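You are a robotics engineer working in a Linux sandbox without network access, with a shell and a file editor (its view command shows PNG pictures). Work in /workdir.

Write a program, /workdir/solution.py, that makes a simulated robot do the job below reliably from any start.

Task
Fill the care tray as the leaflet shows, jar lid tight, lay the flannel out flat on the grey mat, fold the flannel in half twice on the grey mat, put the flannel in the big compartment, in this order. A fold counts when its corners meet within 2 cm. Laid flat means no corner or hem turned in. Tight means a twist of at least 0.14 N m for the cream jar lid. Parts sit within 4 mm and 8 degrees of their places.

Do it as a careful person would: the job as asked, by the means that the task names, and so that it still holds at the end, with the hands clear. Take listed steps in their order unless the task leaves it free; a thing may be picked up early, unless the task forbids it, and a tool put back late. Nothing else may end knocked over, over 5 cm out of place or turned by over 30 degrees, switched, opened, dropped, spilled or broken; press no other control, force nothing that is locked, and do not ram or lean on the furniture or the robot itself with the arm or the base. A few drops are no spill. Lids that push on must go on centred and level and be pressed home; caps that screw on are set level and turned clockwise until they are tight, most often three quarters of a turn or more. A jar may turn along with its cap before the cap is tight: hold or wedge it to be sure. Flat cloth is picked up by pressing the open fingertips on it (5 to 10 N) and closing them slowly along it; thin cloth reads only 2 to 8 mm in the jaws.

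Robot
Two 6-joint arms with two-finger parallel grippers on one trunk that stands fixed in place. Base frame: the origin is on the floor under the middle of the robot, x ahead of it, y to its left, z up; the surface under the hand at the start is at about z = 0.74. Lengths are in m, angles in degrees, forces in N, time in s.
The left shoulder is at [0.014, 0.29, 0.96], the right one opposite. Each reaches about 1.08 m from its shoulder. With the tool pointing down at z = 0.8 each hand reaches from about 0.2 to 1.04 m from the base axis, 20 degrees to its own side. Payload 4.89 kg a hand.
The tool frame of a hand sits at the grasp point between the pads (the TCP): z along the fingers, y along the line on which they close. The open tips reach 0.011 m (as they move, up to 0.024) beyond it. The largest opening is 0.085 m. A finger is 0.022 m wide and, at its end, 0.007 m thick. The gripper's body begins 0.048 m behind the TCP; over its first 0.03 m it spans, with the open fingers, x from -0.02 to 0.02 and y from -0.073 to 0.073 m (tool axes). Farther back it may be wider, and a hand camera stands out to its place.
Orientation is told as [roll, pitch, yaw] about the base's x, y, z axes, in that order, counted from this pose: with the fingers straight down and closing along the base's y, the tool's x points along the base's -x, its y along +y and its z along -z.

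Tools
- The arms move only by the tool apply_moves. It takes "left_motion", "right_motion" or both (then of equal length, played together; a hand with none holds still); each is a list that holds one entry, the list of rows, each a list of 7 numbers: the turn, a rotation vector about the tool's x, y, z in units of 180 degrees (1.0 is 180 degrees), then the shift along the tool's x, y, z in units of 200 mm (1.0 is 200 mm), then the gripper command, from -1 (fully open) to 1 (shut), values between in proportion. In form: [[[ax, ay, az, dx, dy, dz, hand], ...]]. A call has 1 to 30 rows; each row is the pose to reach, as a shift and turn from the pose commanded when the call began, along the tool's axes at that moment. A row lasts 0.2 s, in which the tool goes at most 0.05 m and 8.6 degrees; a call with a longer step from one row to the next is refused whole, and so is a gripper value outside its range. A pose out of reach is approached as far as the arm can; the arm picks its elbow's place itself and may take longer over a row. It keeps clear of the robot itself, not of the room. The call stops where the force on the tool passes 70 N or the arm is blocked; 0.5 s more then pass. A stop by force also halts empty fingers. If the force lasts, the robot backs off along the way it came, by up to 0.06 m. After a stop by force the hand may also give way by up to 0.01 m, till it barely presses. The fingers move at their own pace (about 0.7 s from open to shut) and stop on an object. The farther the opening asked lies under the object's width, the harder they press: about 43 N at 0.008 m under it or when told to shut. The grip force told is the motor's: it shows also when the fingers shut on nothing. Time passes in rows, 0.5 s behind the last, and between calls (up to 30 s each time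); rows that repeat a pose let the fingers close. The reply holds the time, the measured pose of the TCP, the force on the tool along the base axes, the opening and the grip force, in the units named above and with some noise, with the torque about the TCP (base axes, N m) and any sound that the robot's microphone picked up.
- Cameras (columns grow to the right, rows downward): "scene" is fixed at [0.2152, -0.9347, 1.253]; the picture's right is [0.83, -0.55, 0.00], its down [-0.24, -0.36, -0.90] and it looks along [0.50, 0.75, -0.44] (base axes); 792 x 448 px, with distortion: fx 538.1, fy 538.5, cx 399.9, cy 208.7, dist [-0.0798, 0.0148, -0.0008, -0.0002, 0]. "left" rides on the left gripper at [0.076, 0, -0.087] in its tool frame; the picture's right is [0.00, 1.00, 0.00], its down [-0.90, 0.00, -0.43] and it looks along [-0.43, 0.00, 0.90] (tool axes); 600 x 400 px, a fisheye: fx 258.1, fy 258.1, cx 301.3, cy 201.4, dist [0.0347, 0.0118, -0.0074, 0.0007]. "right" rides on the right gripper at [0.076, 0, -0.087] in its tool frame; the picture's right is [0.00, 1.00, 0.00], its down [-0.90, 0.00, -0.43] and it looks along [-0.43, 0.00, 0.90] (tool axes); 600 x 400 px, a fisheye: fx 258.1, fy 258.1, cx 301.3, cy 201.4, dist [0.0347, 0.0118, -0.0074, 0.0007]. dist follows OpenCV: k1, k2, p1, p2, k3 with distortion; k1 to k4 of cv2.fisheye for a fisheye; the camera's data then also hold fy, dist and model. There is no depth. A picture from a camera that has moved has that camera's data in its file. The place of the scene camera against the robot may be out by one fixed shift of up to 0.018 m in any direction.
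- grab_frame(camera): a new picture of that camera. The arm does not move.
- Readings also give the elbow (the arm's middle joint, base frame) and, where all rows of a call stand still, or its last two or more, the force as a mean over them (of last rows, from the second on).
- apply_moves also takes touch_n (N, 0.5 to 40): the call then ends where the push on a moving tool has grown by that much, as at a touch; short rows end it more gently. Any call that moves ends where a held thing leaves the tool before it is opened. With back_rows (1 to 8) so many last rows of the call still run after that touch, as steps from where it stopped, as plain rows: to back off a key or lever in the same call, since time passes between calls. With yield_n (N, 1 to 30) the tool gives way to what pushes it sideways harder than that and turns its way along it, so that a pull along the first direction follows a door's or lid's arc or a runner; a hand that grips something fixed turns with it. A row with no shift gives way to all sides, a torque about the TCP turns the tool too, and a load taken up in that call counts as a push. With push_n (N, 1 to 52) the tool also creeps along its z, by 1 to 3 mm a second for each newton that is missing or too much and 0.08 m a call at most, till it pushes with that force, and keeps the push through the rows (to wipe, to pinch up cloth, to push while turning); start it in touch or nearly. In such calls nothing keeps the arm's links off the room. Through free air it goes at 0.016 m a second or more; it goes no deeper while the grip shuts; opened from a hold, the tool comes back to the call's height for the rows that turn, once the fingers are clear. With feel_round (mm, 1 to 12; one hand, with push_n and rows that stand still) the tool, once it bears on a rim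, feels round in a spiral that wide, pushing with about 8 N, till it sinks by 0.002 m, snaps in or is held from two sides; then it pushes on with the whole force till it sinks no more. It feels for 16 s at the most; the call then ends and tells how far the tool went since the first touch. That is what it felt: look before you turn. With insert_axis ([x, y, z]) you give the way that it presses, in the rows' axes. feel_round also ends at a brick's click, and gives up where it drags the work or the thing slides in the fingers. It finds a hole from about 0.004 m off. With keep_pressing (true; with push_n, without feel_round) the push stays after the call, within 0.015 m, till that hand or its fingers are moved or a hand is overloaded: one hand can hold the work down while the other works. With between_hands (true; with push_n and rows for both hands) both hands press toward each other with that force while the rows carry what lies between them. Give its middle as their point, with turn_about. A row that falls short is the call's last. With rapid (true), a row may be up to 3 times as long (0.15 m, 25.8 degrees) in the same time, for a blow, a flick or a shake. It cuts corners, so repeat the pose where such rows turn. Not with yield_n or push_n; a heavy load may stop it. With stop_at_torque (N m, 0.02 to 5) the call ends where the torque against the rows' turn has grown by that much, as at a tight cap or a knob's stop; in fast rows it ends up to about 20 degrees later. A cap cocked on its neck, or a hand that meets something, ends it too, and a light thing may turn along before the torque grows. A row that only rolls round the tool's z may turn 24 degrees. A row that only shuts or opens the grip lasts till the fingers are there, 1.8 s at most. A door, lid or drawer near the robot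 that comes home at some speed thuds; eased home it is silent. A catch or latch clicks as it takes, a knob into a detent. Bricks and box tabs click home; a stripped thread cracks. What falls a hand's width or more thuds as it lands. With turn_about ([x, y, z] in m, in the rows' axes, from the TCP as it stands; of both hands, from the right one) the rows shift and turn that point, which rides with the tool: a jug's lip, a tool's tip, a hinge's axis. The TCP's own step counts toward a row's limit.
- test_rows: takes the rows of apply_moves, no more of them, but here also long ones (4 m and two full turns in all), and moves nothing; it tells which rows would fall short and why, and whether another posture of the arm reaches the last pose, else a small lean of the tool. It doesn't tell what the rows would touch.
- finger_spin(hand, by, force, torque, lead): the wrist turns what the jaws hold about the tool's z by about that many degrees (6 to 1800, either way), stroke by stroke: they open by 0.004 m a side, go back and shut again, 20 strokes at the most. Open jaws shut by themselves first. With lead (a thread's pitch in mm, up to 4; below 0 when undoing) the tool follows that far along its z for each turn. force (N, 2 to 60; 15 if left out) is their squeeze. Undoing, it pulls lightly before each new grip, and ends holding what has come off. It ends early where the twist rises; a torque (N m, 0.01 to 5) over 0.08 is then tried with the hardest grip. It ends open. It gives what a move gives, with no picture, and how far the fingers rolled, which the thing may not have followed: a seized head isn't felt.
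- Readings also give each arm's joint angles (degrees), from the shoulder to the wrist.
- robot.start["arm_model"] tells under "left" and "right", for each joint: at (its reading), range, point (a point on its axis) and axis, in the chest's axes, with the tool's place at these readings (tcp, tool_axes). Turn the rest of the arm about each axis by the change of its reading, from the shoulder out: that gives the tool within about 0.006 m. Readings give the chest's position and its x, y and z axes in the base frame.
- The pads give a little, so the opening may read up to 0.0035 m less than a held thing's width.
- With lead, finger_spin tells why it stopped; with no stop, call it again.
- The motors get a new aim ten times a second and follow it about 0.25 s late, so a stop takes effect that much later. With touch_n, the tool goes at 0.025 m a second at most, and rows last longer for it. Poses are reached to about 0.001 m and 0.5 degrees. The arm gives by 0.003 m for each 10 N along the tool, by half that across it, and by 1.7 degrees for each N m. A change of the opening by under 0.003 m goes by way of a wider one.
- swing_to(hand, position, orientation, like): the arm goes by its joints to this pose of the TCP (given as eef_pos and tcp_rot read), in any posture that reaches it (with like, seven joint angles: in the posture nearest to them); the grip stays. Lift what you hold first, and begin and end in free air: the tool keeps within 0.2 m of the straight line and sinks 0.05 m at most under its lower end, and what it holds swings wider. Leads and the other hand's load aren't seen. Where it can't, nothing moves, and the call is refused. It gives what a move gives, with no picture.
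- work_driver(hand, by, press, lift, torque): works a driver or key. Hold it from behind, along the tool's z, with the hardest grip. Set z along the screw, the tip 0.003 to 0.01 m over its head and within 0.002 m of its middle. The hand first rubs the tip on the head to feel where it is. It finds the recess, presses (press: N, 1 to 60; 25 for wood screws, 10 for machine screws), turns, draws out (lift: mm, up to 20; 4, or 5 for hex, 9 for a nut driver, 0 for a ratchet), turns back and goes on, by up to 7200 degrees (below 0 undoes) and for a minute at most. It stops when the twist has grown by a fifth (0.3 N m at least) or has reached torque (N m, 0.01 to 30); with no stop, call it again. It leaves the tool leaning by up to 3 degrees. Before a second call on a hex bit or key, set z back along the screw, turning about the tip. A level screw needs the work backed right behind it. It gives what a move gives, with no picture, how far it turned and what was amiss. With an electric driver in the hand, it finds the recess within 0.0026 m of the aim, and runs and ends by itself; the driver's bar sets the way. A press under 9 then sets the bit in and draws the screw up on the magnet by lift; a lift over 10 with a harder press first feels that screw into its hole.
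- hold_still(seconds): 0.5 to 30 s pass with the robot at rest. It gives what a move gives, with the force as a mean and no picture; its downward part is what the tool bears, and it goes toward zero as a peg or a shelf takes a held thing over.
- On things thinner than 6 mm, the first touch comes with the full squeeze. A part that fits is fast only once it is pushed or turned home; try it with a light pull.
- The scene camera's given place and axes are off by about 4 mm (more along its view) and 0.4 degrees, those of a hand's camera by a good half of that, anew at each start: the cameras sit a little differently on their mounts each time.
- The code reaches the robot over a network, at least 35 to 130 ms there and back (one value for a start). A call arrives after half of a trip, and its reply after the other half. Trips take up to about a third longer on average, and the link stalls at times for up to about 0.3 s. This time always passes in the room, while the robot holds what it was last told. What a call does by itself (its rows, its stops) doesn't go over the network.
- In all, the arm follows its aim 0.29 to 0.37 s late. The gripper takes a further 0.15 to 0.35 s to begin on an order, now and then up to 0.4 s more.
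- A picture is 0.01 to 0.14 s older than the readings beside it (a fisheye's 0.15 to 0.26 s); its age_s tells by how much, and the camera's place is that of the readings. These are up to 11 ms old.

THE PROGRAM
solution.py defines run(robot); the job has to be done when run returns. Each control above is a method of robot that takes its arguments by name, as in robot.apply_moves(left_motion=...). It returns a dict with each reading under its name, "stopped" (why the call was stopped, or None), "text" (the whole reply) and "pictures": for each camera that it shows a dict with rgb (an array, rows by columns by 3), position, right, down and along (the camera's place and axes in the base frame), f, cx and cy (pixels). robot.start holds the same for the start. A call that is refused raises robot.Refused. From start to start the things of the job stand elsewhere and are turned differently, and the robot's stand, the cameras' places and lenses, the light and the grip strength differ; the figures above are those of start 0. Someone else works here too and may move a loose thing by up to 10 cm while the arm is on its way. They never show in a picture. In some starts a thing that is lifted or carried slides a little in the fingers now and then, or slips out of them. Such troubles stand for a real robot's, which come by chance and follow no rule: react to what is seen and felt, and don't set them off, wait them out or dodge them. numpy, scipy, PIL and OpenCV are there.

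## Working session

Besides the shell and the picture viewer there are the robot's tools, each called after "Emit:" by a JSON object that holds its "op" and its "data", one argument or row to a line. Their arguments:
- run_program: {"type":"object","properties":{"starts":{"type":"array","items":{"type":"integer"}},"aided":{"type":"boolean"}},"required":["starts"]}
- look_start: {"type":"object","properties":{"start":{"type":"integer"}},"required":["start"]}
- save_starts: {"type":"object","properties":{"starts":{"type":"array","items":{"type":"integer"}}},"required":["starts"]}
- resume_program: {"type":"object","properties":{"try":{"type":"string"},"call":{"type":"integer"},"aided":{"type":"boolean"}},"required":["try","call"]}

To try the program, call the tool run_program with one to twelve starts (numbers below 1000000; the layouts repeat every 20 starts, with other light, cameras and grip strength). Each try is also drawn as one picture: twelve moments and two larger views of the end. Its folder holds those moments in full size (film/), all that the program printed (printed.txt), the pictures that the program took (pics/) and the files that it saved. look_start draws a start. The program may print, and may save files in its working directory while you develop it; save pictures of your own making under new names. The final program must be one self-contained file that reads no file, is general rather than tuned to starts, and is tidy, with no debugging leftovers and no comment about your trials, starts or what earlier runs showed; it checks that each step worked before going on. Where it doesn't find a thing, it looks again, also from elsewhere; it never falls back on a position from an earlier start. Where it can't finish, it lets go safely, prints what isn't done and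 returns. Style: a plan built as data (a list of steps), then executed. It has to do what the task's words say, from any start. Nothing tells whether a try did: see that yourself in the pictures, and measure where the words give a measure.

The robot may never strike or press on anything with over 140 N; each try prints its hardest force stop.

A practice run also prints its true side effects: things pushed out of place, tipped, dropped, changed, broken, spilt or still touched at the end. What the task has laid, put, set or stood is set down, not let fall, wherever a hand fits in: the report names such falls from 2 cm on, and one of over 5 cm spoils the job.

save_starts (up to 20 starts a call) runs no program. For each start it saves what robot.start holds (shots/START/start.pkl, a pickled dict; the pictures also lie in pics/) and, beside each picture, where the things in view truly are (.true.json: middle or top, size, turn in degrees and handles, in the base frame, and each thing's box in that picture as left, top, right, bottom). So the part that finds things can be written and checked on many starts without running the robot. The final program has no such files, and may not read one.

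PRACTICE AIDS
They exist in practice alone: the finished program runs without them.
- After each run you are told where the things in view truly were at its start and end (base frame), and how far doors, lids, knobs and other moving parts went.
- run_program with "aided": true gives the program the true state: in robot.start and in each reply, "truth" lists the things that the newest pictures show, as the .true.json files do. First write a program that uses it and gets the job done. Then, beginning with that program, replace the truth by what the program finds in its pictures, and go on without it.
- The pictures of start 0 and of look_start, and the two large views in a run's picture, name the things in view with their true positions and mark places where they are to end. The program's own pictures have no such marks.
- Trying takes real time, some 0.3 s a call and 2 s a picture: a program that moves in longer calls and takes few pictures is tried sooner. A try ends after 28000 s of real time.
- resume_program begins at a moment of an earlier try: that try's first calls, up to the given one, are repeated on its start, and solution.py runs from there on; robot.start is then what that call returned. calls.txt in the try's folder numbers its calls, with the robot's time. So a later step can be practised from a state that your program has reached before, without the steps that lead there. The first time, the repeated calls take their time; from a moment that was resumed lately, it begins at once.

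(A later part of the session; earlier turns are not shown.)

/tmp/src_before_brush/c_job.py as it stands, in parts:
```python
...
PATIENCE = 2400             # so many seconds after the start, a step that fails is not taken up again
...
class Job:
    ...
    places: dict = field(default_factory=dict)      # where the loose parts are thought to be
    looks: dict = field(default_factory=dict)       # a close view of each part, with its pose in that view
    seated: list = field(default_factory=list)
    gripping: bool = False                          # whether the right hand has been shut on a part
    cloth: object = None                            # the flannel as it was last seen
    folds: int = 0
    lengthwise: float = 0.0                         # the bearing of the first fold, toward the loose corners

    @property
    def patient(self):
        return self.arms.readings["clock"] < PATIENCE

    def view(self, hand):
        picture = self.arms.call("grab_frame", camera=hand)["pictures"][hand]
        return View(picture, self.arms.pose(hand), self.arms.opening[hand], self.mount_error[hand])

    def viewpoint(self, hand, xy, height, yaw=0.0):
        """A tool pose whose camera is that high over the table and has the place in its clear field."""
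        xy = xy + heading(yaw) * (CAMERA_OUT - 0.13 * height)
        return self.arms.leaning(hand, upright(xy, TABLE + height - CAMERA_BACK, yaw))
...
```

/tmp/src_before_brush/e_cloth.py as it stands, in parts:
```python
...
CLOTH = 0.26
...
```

View /workdir/view/a.png

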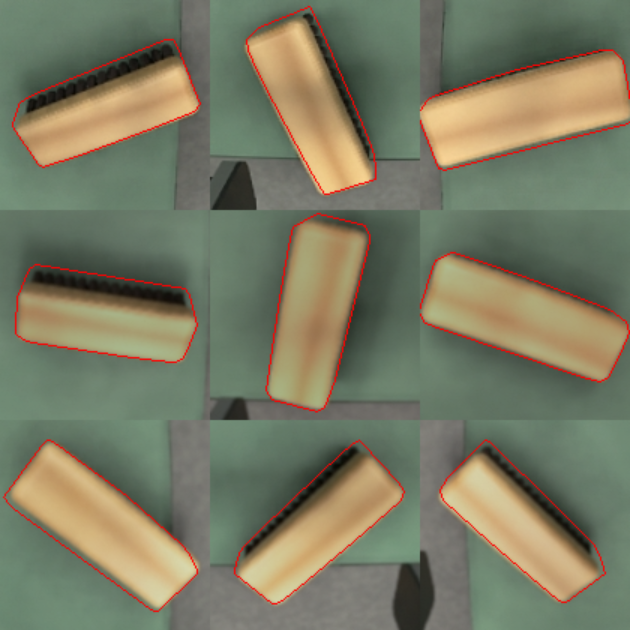

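```bash
cd /workdir; grep -n "PATIENCE\|patient" src/*.py; grep -n "def smooth_corners" -A75 src/e_cloth.py; grep -n "def lay_flat" -A70 src/e_cloth.py; grep -n "def sound_corners" -A50 src/e_cloth.py
```

```text
src/c_job.py:6:PATIENCE = 2400             # so many seconds after the start, a step that fails is not taken up again
src/c_job.py:26:    def patient(self):
src/c_job.py:27:        return self.arms.readings["clock"] < PATIENCE
src/e_cloth.py:550:            lenient = attempt > 18 or not job.patient
src/f_plan.py:50:            if failures[step] < step.tries and job.patient:
491:def smooth_corners(job, cloth, lenient):
492-    """Irons the flannel square along its diagonals; tells whether it then lies flat."""
493-    before = np.inf
494-    for attempt in range(6):
495-        corners, flaws = cloth.flaws(job.mat.yaw)
496-        short = shortfall(corners + flaws)
497-        shortest = cloth.side_lengths(job.mat.yaw).min()
498-        outward = np.array([unit(corner - cloth.middle) for corner in corners])
499-        flaws -= outward * np.minimum((flaws * outward).sum(1, keepdims=True), 0)
500-        sizes = np.linalg.norm(flaws, axis=1)
501-        blunt = cloth.blunt(job.mat.yaw)
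502-        if sizes.max() > 0.03 or not spread_out(job, cloth):
503-            break
504-        poor = sizes > 0.013 if lenient else (sizes > 0.007) | blunt
505-        whole = cloth.share > 1.0 and shortest > CLOTH - 0.003
506-        if attempt and whole and not poor.any():
507-            corners, heights = sound_corners(job, cloth)
508-            short, poor = shortfall(corners), heights > (0.02 if lenient else 0.0105)
509-            if not poor.any() and short.max() < (0.009 if lenient else 0.0045):
510-                return True
511-        amiss = sizes[poor].sum() + 0.01 * (blunt & poor).sum() + 2 * max(CLOTH - 0.003 - shortest, 0) + 0.004 * (not whole)
512-        if amiss > max(before - 0.004, 0):
513-            break
514-        ways = [unit(flaw + 0.006 * out) for flaw, out in zip(flaws, outward)]
515-        for k in np.argsort(short):
516-            ends = dict(zip(HANDS, (1, 3) if k else (2, 0)))
517-            if not attempt or not whole or poor[k::2].any() or short[k] > 0.004:
518-                iron(job, {hand: (corners[end] - 0.02 * outward[end], ways[end]) for hand, end in ends.items()},
519-                     min(0.004 + short[k], 0.017))
520-        before = amiss or np.inf
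521-        cloth = see_cloth(job, cloth.middle)
522-    return False
523-
524-
525-def unfold(job):
526-    """Opens folds that did not come out well, by the corners of the uppermost layer."""
527-    folds, job.folds = job.folds, 0
528-    cloth = see_cloth(job, job.cloth.middle, 0.3)
529-    tips = cloth.corner_tips(job.lengthwise)
530-    if folds == 1:
531-        spread(job, cloth, tips[1:3], True)
532-    else:
533-        drag_out(job, tips[2], 0.04)
534-
535-
536-def lay_flat(job):
537-    """Works the flannel out, round by round, until the whole square lies smooth on the mat."""
538-    middle = job.mat.xy + ((0, 0.26) if job.cloth is None else (-0.03, 0.03))
539-    missed, held, shares, neat_spreads = [], [], [], 0
540-
541-    def shunned(tip):
542-        return sum(np.linalg.norm(tip.xy - xy) < 0.015 for xy in missed)
543-
544-    if job.folds:
545-        unfold(job)
546-    for attempt in range(24):
547-        cloth = see_cloth(job, middle)
548-        middle, tips = job.mat.xy + (-0.03, 0.03), []
549-        try:
550-            lenient = attempt > 18 or not job.patient
551-            if (neat_spreads or not attempt) and spread_out(job, cloth) and smooth_corners(job, cloth, lenient):
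552-                return
553-            cloth = job.cloth
554-            shares = [*shares, cloth.share] if cloth.share < 0.8 else []
555-            stalled = len(shares) > 3 and max(shares[-3:]) < max(shares[:-3]) + 0.06
556-            cost, tips = best_pair(job, cloth, shunned, held)
557-            tucked = spread_out(job, cloth) and cloth.blunt(job.mat.yaw).any()
558-            if cloth.share > 0.9 and neat_spreads > (0 if tucked else 1):
559-                tips, neat_spreads = cloth.corner_tips(job.mat.yaw)[:2], 0
560-                held = spread(job, cloth, tips, False)
561-            elif cost > 9 or cloth.share < 0.3 or stalled:
562-                tips, neat_spreads = [best_tip(job, cloth, shunned, 90 * stalled)], 0
563-                shares, held = [] if stalled else shares, []
564-                drag_out(job, *tips, 0.036 if stalled else 0.016)
565-            else:
566-                neat = cloth.share > (0.55 if all(abs(tip.angle - 90) < 20 for tip in tips) else 0.8)
536:def lay_flat(job):
537-    """Works the flannel out, round by round, until the whole square lies smooth on the mat."""
538-    middle = job.mat.xy + ((0, 0.26) if job.cloth is None else (-0.03, 0.03))
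539-    missed, held, shares, neat_spreads = [], [], [], 0
540-
541-    def shunned(tip):
542-        return sum(np.linalg.norm(tip.xy - xy) < 0.015 for xy in missed)
543-
544-    if job.folds:
545-        unfold(job)
546-    for attempt in range(24):
547-        cloth = see_cloth(job, middle)
548-        middle, tips = job.mat.xy + (-0.03, 0.03), []
549-        try:
550-            lenient = attempt > 18 or not job.patient
551-            if (neat_spreads or not attempt) and spread_out(job, cloth) and smooth_corners(job, cloth, lenient):
552-                return
553-            cloth = job.cloth
554-            shares = [*shares, cloth.share] if cloth.share < 0.8 else []
555-            stalled = len(shares) > 3 and max(shares[-3:]) < max(shares[:-3]) + 0.06
556-            cost, tips = best_pair(job, cloth, shunned, held)
557-            tucked = spread_out(job, cloth) and cloth.blunt(job.mat.yaw).any()
558-            if cloth.share > 0.9 and neat_spreads > (0 if tucked else 1):
559-                tips, neat_spreads = cloth.corner_tips(job.mat.yaw)[:2], 0
560-                held = spread(job, cloth, tips, False)
561-            elif cost > 9 or cloth.share < 0.3 or stalled:
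562-                tips, neat_spreads = [best_tip(job, cloth, shunned, 90 * stalled)], 0
563-                shares, held = [] if stalled else shares, []
564-                drag_out(job, *tips, 0.036 if stalled else 0.016)
565-            else:
566-                neat = cloth.share > (0.55 if all(abs(tip.angle - 90) < 20 for tip in tips) else 0.8)
567-                neat_spreads = neat_spreads + 1 if neat else 0
568-                held = spread(job, cloth, tips, neat)
569-            missed = []
570-        except Trouble:
571-            missed += [tip.xy for tip in tips or []]
572-            put_cloth_down(job)
573-    raise Trouble("the flannel does not lie flat")
574-
575-
576-# ---------------------------------------------------------------- folding the flannel
577-
578-SPINE = 20                  # the bearing at which the first fold is laid: both arms can work on it there
579-
580-
581-def hang_in_half(job, line, turn, way, end, end_height, roll=0.0):
582-    """Lifts the cloth by a line, so that it hangs in half, and lays it down so; the leading half ends underneath.
583-
584-    It comes down on a shallow slope, which drags the hems back instead of tucking them under.
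585-    """
586-    folds, job.folds = job.folds, 0
587-    high, start = CLOTH / 2 + 0.017, end - 0.21 * way
588-    line.move(0.02, *(line.at(line.middle + share * (start - line.middle), high, line.turn + share * (turn - line.turn))
589-                      for share in np.linspace(0, 1, 8)))
590-    line.move(0.015, line.at(start + 0.005 * way, 0.126, turn, roll=roll), line.at(start + 0.09 * way, 0.08, turn, roll=roll),
591-              line.at(end - 0.04 * way, 0.027, turn, 20 * way), line.at(end, end_height, turn, 20 * way))
592-    let_go(job, HANDS, 0.015 * way)
593-    job.folds, job.lengthwise = folds + 1, SPINE
594-    return see_cloth(job, end - 0.06 * way, 0.28)
595-
596-
597-def fold_once(job):
598-    """Folds the square by the middles of its side hems."""
599-    cloth = see_cloth(job, job.cloth.middle, 0.33)
600-    if not spread_out(job, cloth):
601-        raise Trouble("the flannel no longer lies flat on the mat")
602-    box, _ = cloth.box(job.mat.yaw)
603-    forward, left = box.R[:2, 0], box.R[:2, 1]
604-    corners, flaws = cloth.flaws(box.yaw)
605-    near_right, near_left, far_left, far_right = corners + flaws / 2
606-    nips = {}
473:def sound_corners(job, cloth):
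474-    """Where the corners truly are, and how high: seen from above alone, one that stands up seems to lie farther out."""
475-    z, rays = cloth.chart.z, []
476-    for aside in (0.14, -0.14):
477-        view = job.look("left", cloth.middle + (0, aside), 0.36)
478-        corners = (spot_cloth([view], cloth.middle, z) or cloth).corners(cloth.box(job.mat.yaw)[0].yaw)
479-        rays.append((corners, (view.camera.xy - corners) / (view.camera.p[2] - z)))
480-    (shift, spread_of_rays), (middle, slant) = np.subtract(*rays), np.mean(rays, 0)
481-    heights = -(shift * spread_of_rays).sum(1) / (spread_of_rays ** 2).sum(1)
482-    return middle + slant * heights[:, None], heights + z - MAT_TOP
483-
484-
485-def shortfall(square):
486-    """By how much each diagonal is shorter than the longer one."""
487-    diagonals = np.linalg.norm(square[2:] - square[:2], axis=1)
488-    return diagonals.max() - diagonals
489-
490-
491-def smooth_corners(job, cloth, lenient):
492-    """Irons the flannel square along its diagonals; tells whether it then lies flat."""
493-    before = np.inf
494-    for attempt in range(6):
495-        corners, flaws = cloth.flaws(job.mat.yaw)
496-        short = shortfall(corners + flaws)
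497-        shortest = cloth.side_lengths(job.mat.yaw).min()
498-        outward = np.array([unit(corner - cloth.middle) for corner in corners])
499-        flaws -= outward * np.minimum((flaws * outward).sum(1, keepdims=True), 0)
500-        sizes = np.linalg.norm(flaws, axis=1)
501-        blunt = cloth.blunt(job.mat.yaw)
502-        if sizes.max() > 0.03 or not spread_out(job, cloth):
503-            break
504-        poor = sizes > 0.013 if lenient else (sizes > 0.007) | blunt
505-        whole = cloth.share > 1.0 and shortest > CLOTH - 0.003
506-        if attempt and whole and not poor.any():
507-            corners, heights = sound_corners(job, cloth)
508-            short, poor = shortfall(corners), heights > (0.02 if lenient else 0.0105)
509-            if not poor.any() and short.max() < (0.009 if lenient else 0.0045):
510-                return True
511-        amiss = sizes[poor].sum() + 0.01 * (blunt & poor).sum() + 2 * max(CLOTH - 0.003 - shortest, 0) + 0.004 * (not whole)
512-        if amiss > max(before - 0.004, 0):
513-            break
514-        ways = [unit(flaw + 0.006 * out) for flaw, out in zip(flaws, outward)]
515-        for k in np.argsort(short):
516-            ends = dict(zip(HANDS, (1, 3) if k else (2, 0)))
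517-            if not attempt or not whole or poor[k::2].any() or short[k] > 0.004:
518-                iron(job, {hand: (corners[end] - 0.02 * outward[end], ways[end]) for hand, end in ends.items()},
519-                     min(0.004 + short[k], 0.017))
520-        before = amiss or np.inf
521-        cloth = see_cloth(job, cloth.middle)
522-    return False
523-
```

```bash
cd /workdir; cat src/f_plan.py; diff /tmp/src_before_brush/d_tray_fallen.py src/d_tray_fallen.py | head -150; wc -l src/*.py
```

```text
# ---------------------------------------------------------------- the plan

SETBACKS = (Trouble, ValueError, IndexError)        # the last two come of pictures that show too little


@dataclass(frozen=True)
class Step:
    aim: str
    act: object
    things: tuple = ()      # what it is about; given to act and mend
    mend: tuple = ()        # done before it is tried again; the first of these frees the hands
    back: int = 0           # how many steps before it are undone when it fails
    tries: int = 3


def part_step(aim, act, part):
    return Step(aim, act, (part,), (free_fingers, stand_up), tries=8)


def cloth_step(aim, act, back):
    return Step(aim, act, mend=(put_cloth_down,), back=back, tries=12)


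PLAN = [
    Step("find the grey mat", find_mat),
    Step("find the care tray", find_tray),
    Step("find the parts", note_places),
    *(part_step(f"put the {part.name} in its pocket", seat_part, part) for part in PARTS if part is not LID),
    part_step("screw the jar's lid tight", screw_lid, LID),
    Step("slide the care tray off the grey mat", clear_mat, mend=(release,)),
    cloth_step("lay the flannel out flat on the grey mat", lay_flat, back=0),
    cloth_step("fold the flannel in half", fold_once, back=1),
    cloth_step("fold the flannel in half again", fold_again, back=2),
    cloth_step("put the flannel in the big compartment", stow, back=3),
]


def carry_out(job, plan):
    """Works through the plan; gives the steps that are left, and the doubts about those that are done."""
    failures, doubts = Counter(), {}
    index, upset = 0, False
    while index < len(plan):
        step = plan[index]
        try:
            for action in (*step.mend, step.act) if upset else (step.act,):
                action(job, *step.things)
        except SETBACKS as setback:
            print(f"Setback at '{step.aim}': {setback}")
            failures[step] += 1
            if failures[step] < step.tries and job.patient:
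                index, upset = index - step.back, True
                continue
            if not isinstance(setback, Untidy):
                break
            doubts[step] = setback
        index, upset = index + 1, False
    return plan[index:], doubts


def run(robot):
    job = Job(Arms(robot))
    left, doubts = carry_out(job, PLAN)
    with suppress(*SETBACKS):
        if left and left[0].mend:
            left[0].mend[0](job, *left[0].things)
    with suppress(*SETBACKS):
        job.park(*HANDS)
    for step, doubt in doubts.items():
        print(f"Not done neatly: {step.aim} ({doubt})")
    for step in left:
        print(f"Not done: {step.aim}")
    if not left and not doubts:
        print("The tray is filled and the folded flannel lies in the big compartment.")
4a5
> BRISTLE_SHADES = np.reshape(np.meshgrid((0.3, 0.37, 0.45, 0.56), (0.08, 0.12, 0.16), (-0.13, -0.08)), (3, -1))
7,8c8
< def shade_bins(chart):
<     light, red, blue = shades(cv2.GaussianBlur(chart.rgb, (0, 0), 0.7))
---
> def bins_of(light, red, blue):
12a13,16
> def shade_bins(chart):
>     return bins_of(*shades(cv2.GaussianBlur(chart.rgb, (0, 0), 0.7)))
> 
> 
33c37,38
<     return frequency(shade_bins(chart)[inside & chart.seen])
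---
>     on_top = frequency(shade_bins(chart)[inside & chart.seen])
>     return np.maximum(on_top, frequency(bins_of(*BRISTLE_SHADES))) if part is BRUSH else on_top
115c120
<         if strength <= 0.35:
---
>         if strength <= (0.35 if attempt else 0.2):
213a219,229
> def seize(job, part, grip, width):
>     """Shuts the fingers on a part whose width is only roughly known."""
>     travel(job, grip.shifted(0.04 * UP), 0.88, min(width + SPARE + 0.004, OPEN))
>     job.arms.feel("right", grip, touch_n=4)
>     close_on(job, part, width)
>     if not holding_part(job):
>         close_on(job, part, SHUT)
>     if not holding_part(job):
>         raise Trouble(f"the {part.name} is not in the fingers")
> 
> 
222,228c238
<     travel(job, grip.shifted(0.04 * UP), 0.88, min(width + SPARE + 0.004, OPEN))
<     arms.feel("right", grip, touch_n=4)
<     close_on(job, part, width)
<     if not holding_part(job):
<         close_on(job, part, SHUT)
<     if not holding_part(job):
<         raise Trouble(f"the {part.name} is not in the fingers")
---
>     seize(job, part, grip, width)
238a249,276
> def back_of_brush(pose, views):
>     """The way in which the wooden back faces when the brush lies on its side."""
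>     face = Pose(at(pose.xy, pose.carry(BRUSH.solid)[:, 2].max()), yawed(lie(BRUSH, pose)))
> 
>     def wood(side):
>         points = face.carry([[(x, side * y, 0) for x in np.linspace(-0.035, 0.035, 15)] for y in (0.004, 0.008, 0.012)])
>         return sum(np.sum(beech(*shades(view.sample(view.project(points)))) & view.shows(points)) for view in views)
> 
>     return max((1, -1), key=wood) * face.R[:, 1]
> 
> 
> def right_brush(job, pose, back):
>     """The brush is too long to be held by its ends: it is set down leaning so far that it settles on its bristles."""
>     arms, spot = job.arms, job.mat.xy + FREE_SPOT
>     grip, width = grip_as_it_lies(job, BRUSH, pose)
>     seize(job, BRUSH, grip, width)
>     side = np.sign(grip.R[:, 1] @ back)
>     level = yawed(90 + 75 * side - grip.yaw) @ grip.R
>     tipped = Pose(at(spot, TABLE + 0.045), leant(60 * heading(90 - 15 * side)) @ level)
>     travel(job, Pose(at(spot, 0.85), level), 0.87, Pose(at(spot, 0.82), tipped.R), tipped, step=0.03)
>     arms.feel("right", tipped.shifted(-0.04 * UP), step=0.002, touch_n=3)
>     job.gripping, job.places[BRUSH] = False, Pose(at(spot, TABLE), yawed(tipped.yaw))
>     resting = arms.pose("right").shifted(0.003 * UP)
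>     clear = resting.nudged((0, 0, -0.045, 0, 0, 0))
>     arms.go("right", resting, width + 0.01, clear, clear.shifted(0.04 * UP), step=0.008)
>     arms.go("right", Pose(at(clear.xy, 0.88), level))
> 
> 
266c304,307
<         fetch(job, part, pose, turns * (on_bench and part is not BRUSH))
---
>         if turns and part is BRUSH:
>             right_brush(job, pose, back_of_brush(pose, views))
>         else:
>             fetch(job, part, pose, turns * on_bench)
   232 src/a_base.py
   210 src/b_view.py
    97 src/c_job.py
   512 src/d_tray.py
   310 src/d_tray_fallen.py
   720 src/e_cloth.py
    73 src/f_plan.py
  2154 total
```

```bash
cd /workdir; python3 - <<'E'
import re
p='src/e_cloth.py'; s=open(p).read()
s=s.replace('''def shortfall(square):
    """By how much each diagonal is shorter than the longer one."""
    diagonals = np.linalg.norm(square[2:] - square[:2], axis=1)
    return diagonals.max() - diagonals
''','''def diagonals(square):
    return np.linalg.norm(square[2:] - square[:2], axis=1)


def shortfall(square):
    """By how much each diagonal is shorter than the longer one."""
    return diagonals(square).max() - diagonals(square)
''')
s=s.replace('''            if not poor.any() and short.max() < (0.009 if lenient else 0.0045):
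''','''            whole = lenient or diagonals(corners).min() > CLOTH * np.sqrt(2)
            if whole and not poor.any() and short.max() < (0.009 if lenient else 0.0045):
''')
s=s.replace('''            if cloth.share > 0.9 and neat_spreads > (0 if tucked else 1):
''','''            if not job.patient(OVERTIME):
                break
            if neat_spreads > (2 if cloth.share <= 0.9 else 0 if tucked else 1) and cloth.share > 0.8:
''')
s=s.replace("attempt > 18 or not job.patient\n","attempt > 18 or not job.patient()\n")
s=s.replace('''            if not job.patient(OVERTIME):
                break
''','')
s=s.replace('''            cloth = job.cloth
            shares = [*shares''','''            if not job.patient(OVERTIME):
                break
            cloth = job.cloth
            shares = [*shares''')
open(p,'w').write(s)
p='src/c_job.py'; s=open(p).read()
s=s.replace("PATIENCE = 2400             # so many seconds after the start, a step that fails is not taken up again\n","PATIENCE = 1700             # so many seconds after the start, a step that fails is not taken up again\nOVERTIME = 200              # and so many later, the flannel is left as it lies if it is not flat yet\n")
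s=s.replace('''    @property
    def patient(self):
        return self.arms.readings["clock"] < PATIENCE
''','''    def patient(self, overtime=0):
        return self.arms.readings["clock"] < PATIENCE + overtime
''')
open(p,'w').write(s)
p='src/f_plan.py'; s=open(p).read()
s=s.replace("and job.patient:","and job.patient():")
open(p,'w').write(s)
E
grep -n "patient\|diagonals" src/*.py; sed -n 1,32p src/c_job.py; sed -n 548,568p src/e_cloth.py
cat src/*.py > solution.py; python3 -c "import solution; print('ok')"; python3 -m pyflakes solution.py 2>&1 | head; grep -n "truth\|open(\|imwrite\|savez" solution.py; cp solution.py /tmp/solution_final_run.py
```

```text
src/c_job.py:26:    def patient(self, overtime=0):
src/e_cloth.py:485:def diagonals(square):
src/e_cloth.py:491:    return diagonals(square).max() - diagonals(square)
src/e_cloth.py:495:    """Irons the flannel square along its diagonals; tells whether it then lies flat."""
src/e_cloth.py:512:            whole = lenient or diagonals(corners).min() > CLOTH * np.sqrt(2)
src/e_cloth.py:554:            lenient = attempt > 18 or not job.patient()
src/e_cloth.py:557:            if not job.patient(OVERTIME):
src/f_plan.py:50:            if failures[step] < step.tries and job.patient():
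# ---------------------------------------------------------------- the job's state

MAT_SIZE, MAT_TOP = np.array([0.33, 0.35]), TABLE + 0.002
TRAY_SIZE = np.array([0.192, 0.336])
CAMERA_OUT, CAMERA_BACK = 0.076, 0.087
PATIENCE = 1700             # so many seconds after the start, a step that fails is not taken up again
OVERTIME = 200              # and so many later, the flannel is left as it lies if it is not flat yet


@dataclass
class Job:
    """The arms, and what has been learnt about the bench so far."""
    arms: Arms
    mount_error: dict = field(default_factory=lambda: {hand: np.zeros(6) for hand in HANDS})
    mat: Pose = None
    tray: Pose = None
    survey: list = field(default_factory=list)
    places: dict = field(default_factory=dict)      # where the loose parts are thought to be
    looks: dict = field(default_factory=dict)       # a close view of each part, with its pose in that view
    seated: list = field(default_factory=list)
    gripping: bool = False                          # whether the right hand has been shut on a part
    cloth: object = None                            # the flannel as it was last seen
    folds: int = 0
    lengthwise: float = 0.0                         # the bearing of the first fold, toward the loose corners

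    def patient(self, overtime=0):
        return self.arms.readings["clock"] < PATIENCE + overtime

    def view(self, hand):
        picture = self.arms.call("grab_frame", camera=hand)["pictures"][hand]
        return View(picture, self.arms.pose(hand), self.arms.opening[hand], self.mount_error[hand])

    if job.folds:
        unfold(job)
    for attempt in range(24):
        cloth = see_cloth(job, middle)
        middle, tips = job.mat.xy + (-0.03, 0.03), []
        try:
            lenient = attempt > 18 or not job.patient()
            if (neat_spreads or not attempt) and spread_out(job, cloth) and smooth_corners(job, cloth, lenient):
                return
            if not job.patient(OVERTIME):
                break
            cloth = job.cloth
            shares = [*shares, cloth.share] if cloth.share < 0.8 else []
            stalled = len(shares) > 3 and max(shares[-3:]) < max(shares[:-3]) + 0.06
            cost, tips = best_pair(job, cloth, shunned, held)
            tucked = spread_out(job, cloth) and cloth.blunt(job.mat.yaw).any()
            if neat_spreads > (2 if cloth.share <= 0.9 else 0 if tucked else 1) and cloth.share > 0.8:
                tips, neat_spreads = cloth.corner_tips(job.mat.yaw)[:2], 0
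                held = spread(job, cloth, tips, False)
            elif cost > 9 or cloth.share < 0.3 or stalled:
                tips, neat_spreads = [best_tip(job, cloth, shunned, 90 * stalled)], 0
ok
python3.13: No module named pyflakes
```

```bash
cd /workdir; nproc; ls -d */ | head -20; for r in $(ls -d runs/* 2>/dev/null | tail -40); do echo $r $(stat -c %y $r | cut -c12-19); done | tail -12
```

```text
2
dev/
pics/
runs/
shots/
src/
start0/
view/
runs/059_start200 11:09:33
runs/059_start201 11:17:04
runs/059_start204 11:11:17
runs/059_start206 11:10:43
runs/059_start208 11:11:48
runs/059_start210 11:14:29
runs/059_start213 11:06:51
runs/059_start215 11:08:49
runs/059_start218 11:08:27
runs/059_start400 11:09:46
runs/059_start401 11:08:58
runs/059_start407 11:08:02
```

```bash
cd /workdir; python3 - <<'E'
import glob,os,re,collections,time
R=collections.defaultdict(list)
for d in glob.glob('runs/0*_start*'):
    n=d.split('/')[1][:3]
    try:
        c=open(d+'/calls.txt').read().strip().split('\n')
        t=[float(x) for x in re.findall(r'(\d+\.\d+)',c[-1])]
        R[n].append((os.path.getmtime(d+'/calls.txt'),c[-1][:60],len(c)))
    except Exception as e: pass
prev=None
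for n in sorted(R)[-22:]:
    e=max(R[n]); print(n,len(R[n]),time.strftime('%H:%M',time.gmtime(min(R[n])[0])),time.strftime('%H:%M',time.gmtime(e[0])),e[1:])
E
ls runs/059_start201; ls -la --time-style=full-iso runs/059_start201/pics | sed -n '4,5p;$p'
```

```text
038 1 00:00 00:00 ('116 288.9 s grab_frame', 116)
039 1 00:00 00:00 ('116 289.9 s grab_frame', 116)
040 1 00:00 00:00 ('116 285.6 s grab_frame', 116)
041 1 00:00 00:00 ('117 274.3 s grab_frame', 117)
042 1 00:00 00:00 ('117 279.3 s grab_frame', 117)
043 1 00:00 00:00 ('117 285.2 s grab_frame', 117)
044 1 00:00 00:00 ('93 208.1 s grab_frame', 93)
045 1 00:00 00:00 ('101 228.4 s grab_frame', 101)
046 12 00:00 00:00 ('90 234.8 s apply_moves', 90)
047 12 00:00 00:00 ('77 181.2 s apply_moves', 77)
048 1 00:00 00:00 ('82 192.5 s grab_frame', 82)
049 1 00:00 00:00 ('81 190.2 s grab_frame', 81)
050 1 00:00 00:00 ('93 218.4 s grab_frame', 93)
051 1 00:00 00:00 ('114 258.2 s grab_frame', 114)
052 12 00:00 00:00 ('238 622.9 s grab_frame', 238)
053 12 00:00 00:00 ('204 541.7 s apply_moves', 204)
054 12 00:00 00:00 ('228 589.6 s grab_frame', 228)
055 12 00:00 00:00 ('90 205.3 s grab_frame', 90)
056 12 00:00 00:00 ('418 1089.3 s grab_frame', 418)
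057 12 00:00 00:00 ('243 631.7 s grab_frame', 243)
058 12 00:00 00:00 ('474 1162.5 s apply_moves', 474)
059 12 00:00 00:00 ('232 597.0 s grab_frame', 232)
c00.png
c01.png
c02.png
c03.png
c04.png
c05.png
c06.png
c07.png
c08.png
c09.png
c10.png
c11.png
c12.png
c13.png
c14.png
c15.png
calls.txt
film
film.png
log.txt
p003.pkl
p005.pkl
p007.pkl
p009.pkl
p012.pkl
p014.pkl
p016.pkl
p018.pkl
p020.pkl
p022.pkl
p024.pkl
p027.pkl
p037.pkl
p049.pkl
p051.pkl
p069.pkl
p071.pkl
p083.pkl
p096.pkl
p114.pkl
p126.pkl
p139.pkl
p152.pkl
p154.pkl
p156.pkl
p158.pkl
p170.pkl
p172.pkl
p178.pkl
p185.pkl
p188.pkl
p191.pkl
p201.pkl
p211.pkl
p221.pkl
p232.pkl
pics
printed.txt
solution.py
-rw-r--r-- 1 agent agent    269 1970-01-01 00:00:00.000000000 +0000 000_left.json
-rw-r--r-- 1 agent agent 325461 1970-01-01 00:00:00.000000000 +0000 000_left.png
-rw-r--r-- 1 agent agent 308248 1970-01-01 00:00:00.000000000 +0000 276_right.png
```

```bash
cd /workdir; sed -i 's/^PATIENCE = 1700 /PATIENCE = 1600 /' src/c_job.py; cat src/*.py > solution.py; python3 -c "import solution; print(solution.PATIENCE)"; cp solution.py /tmp/solution_final_run.py
```

```text
1600
```

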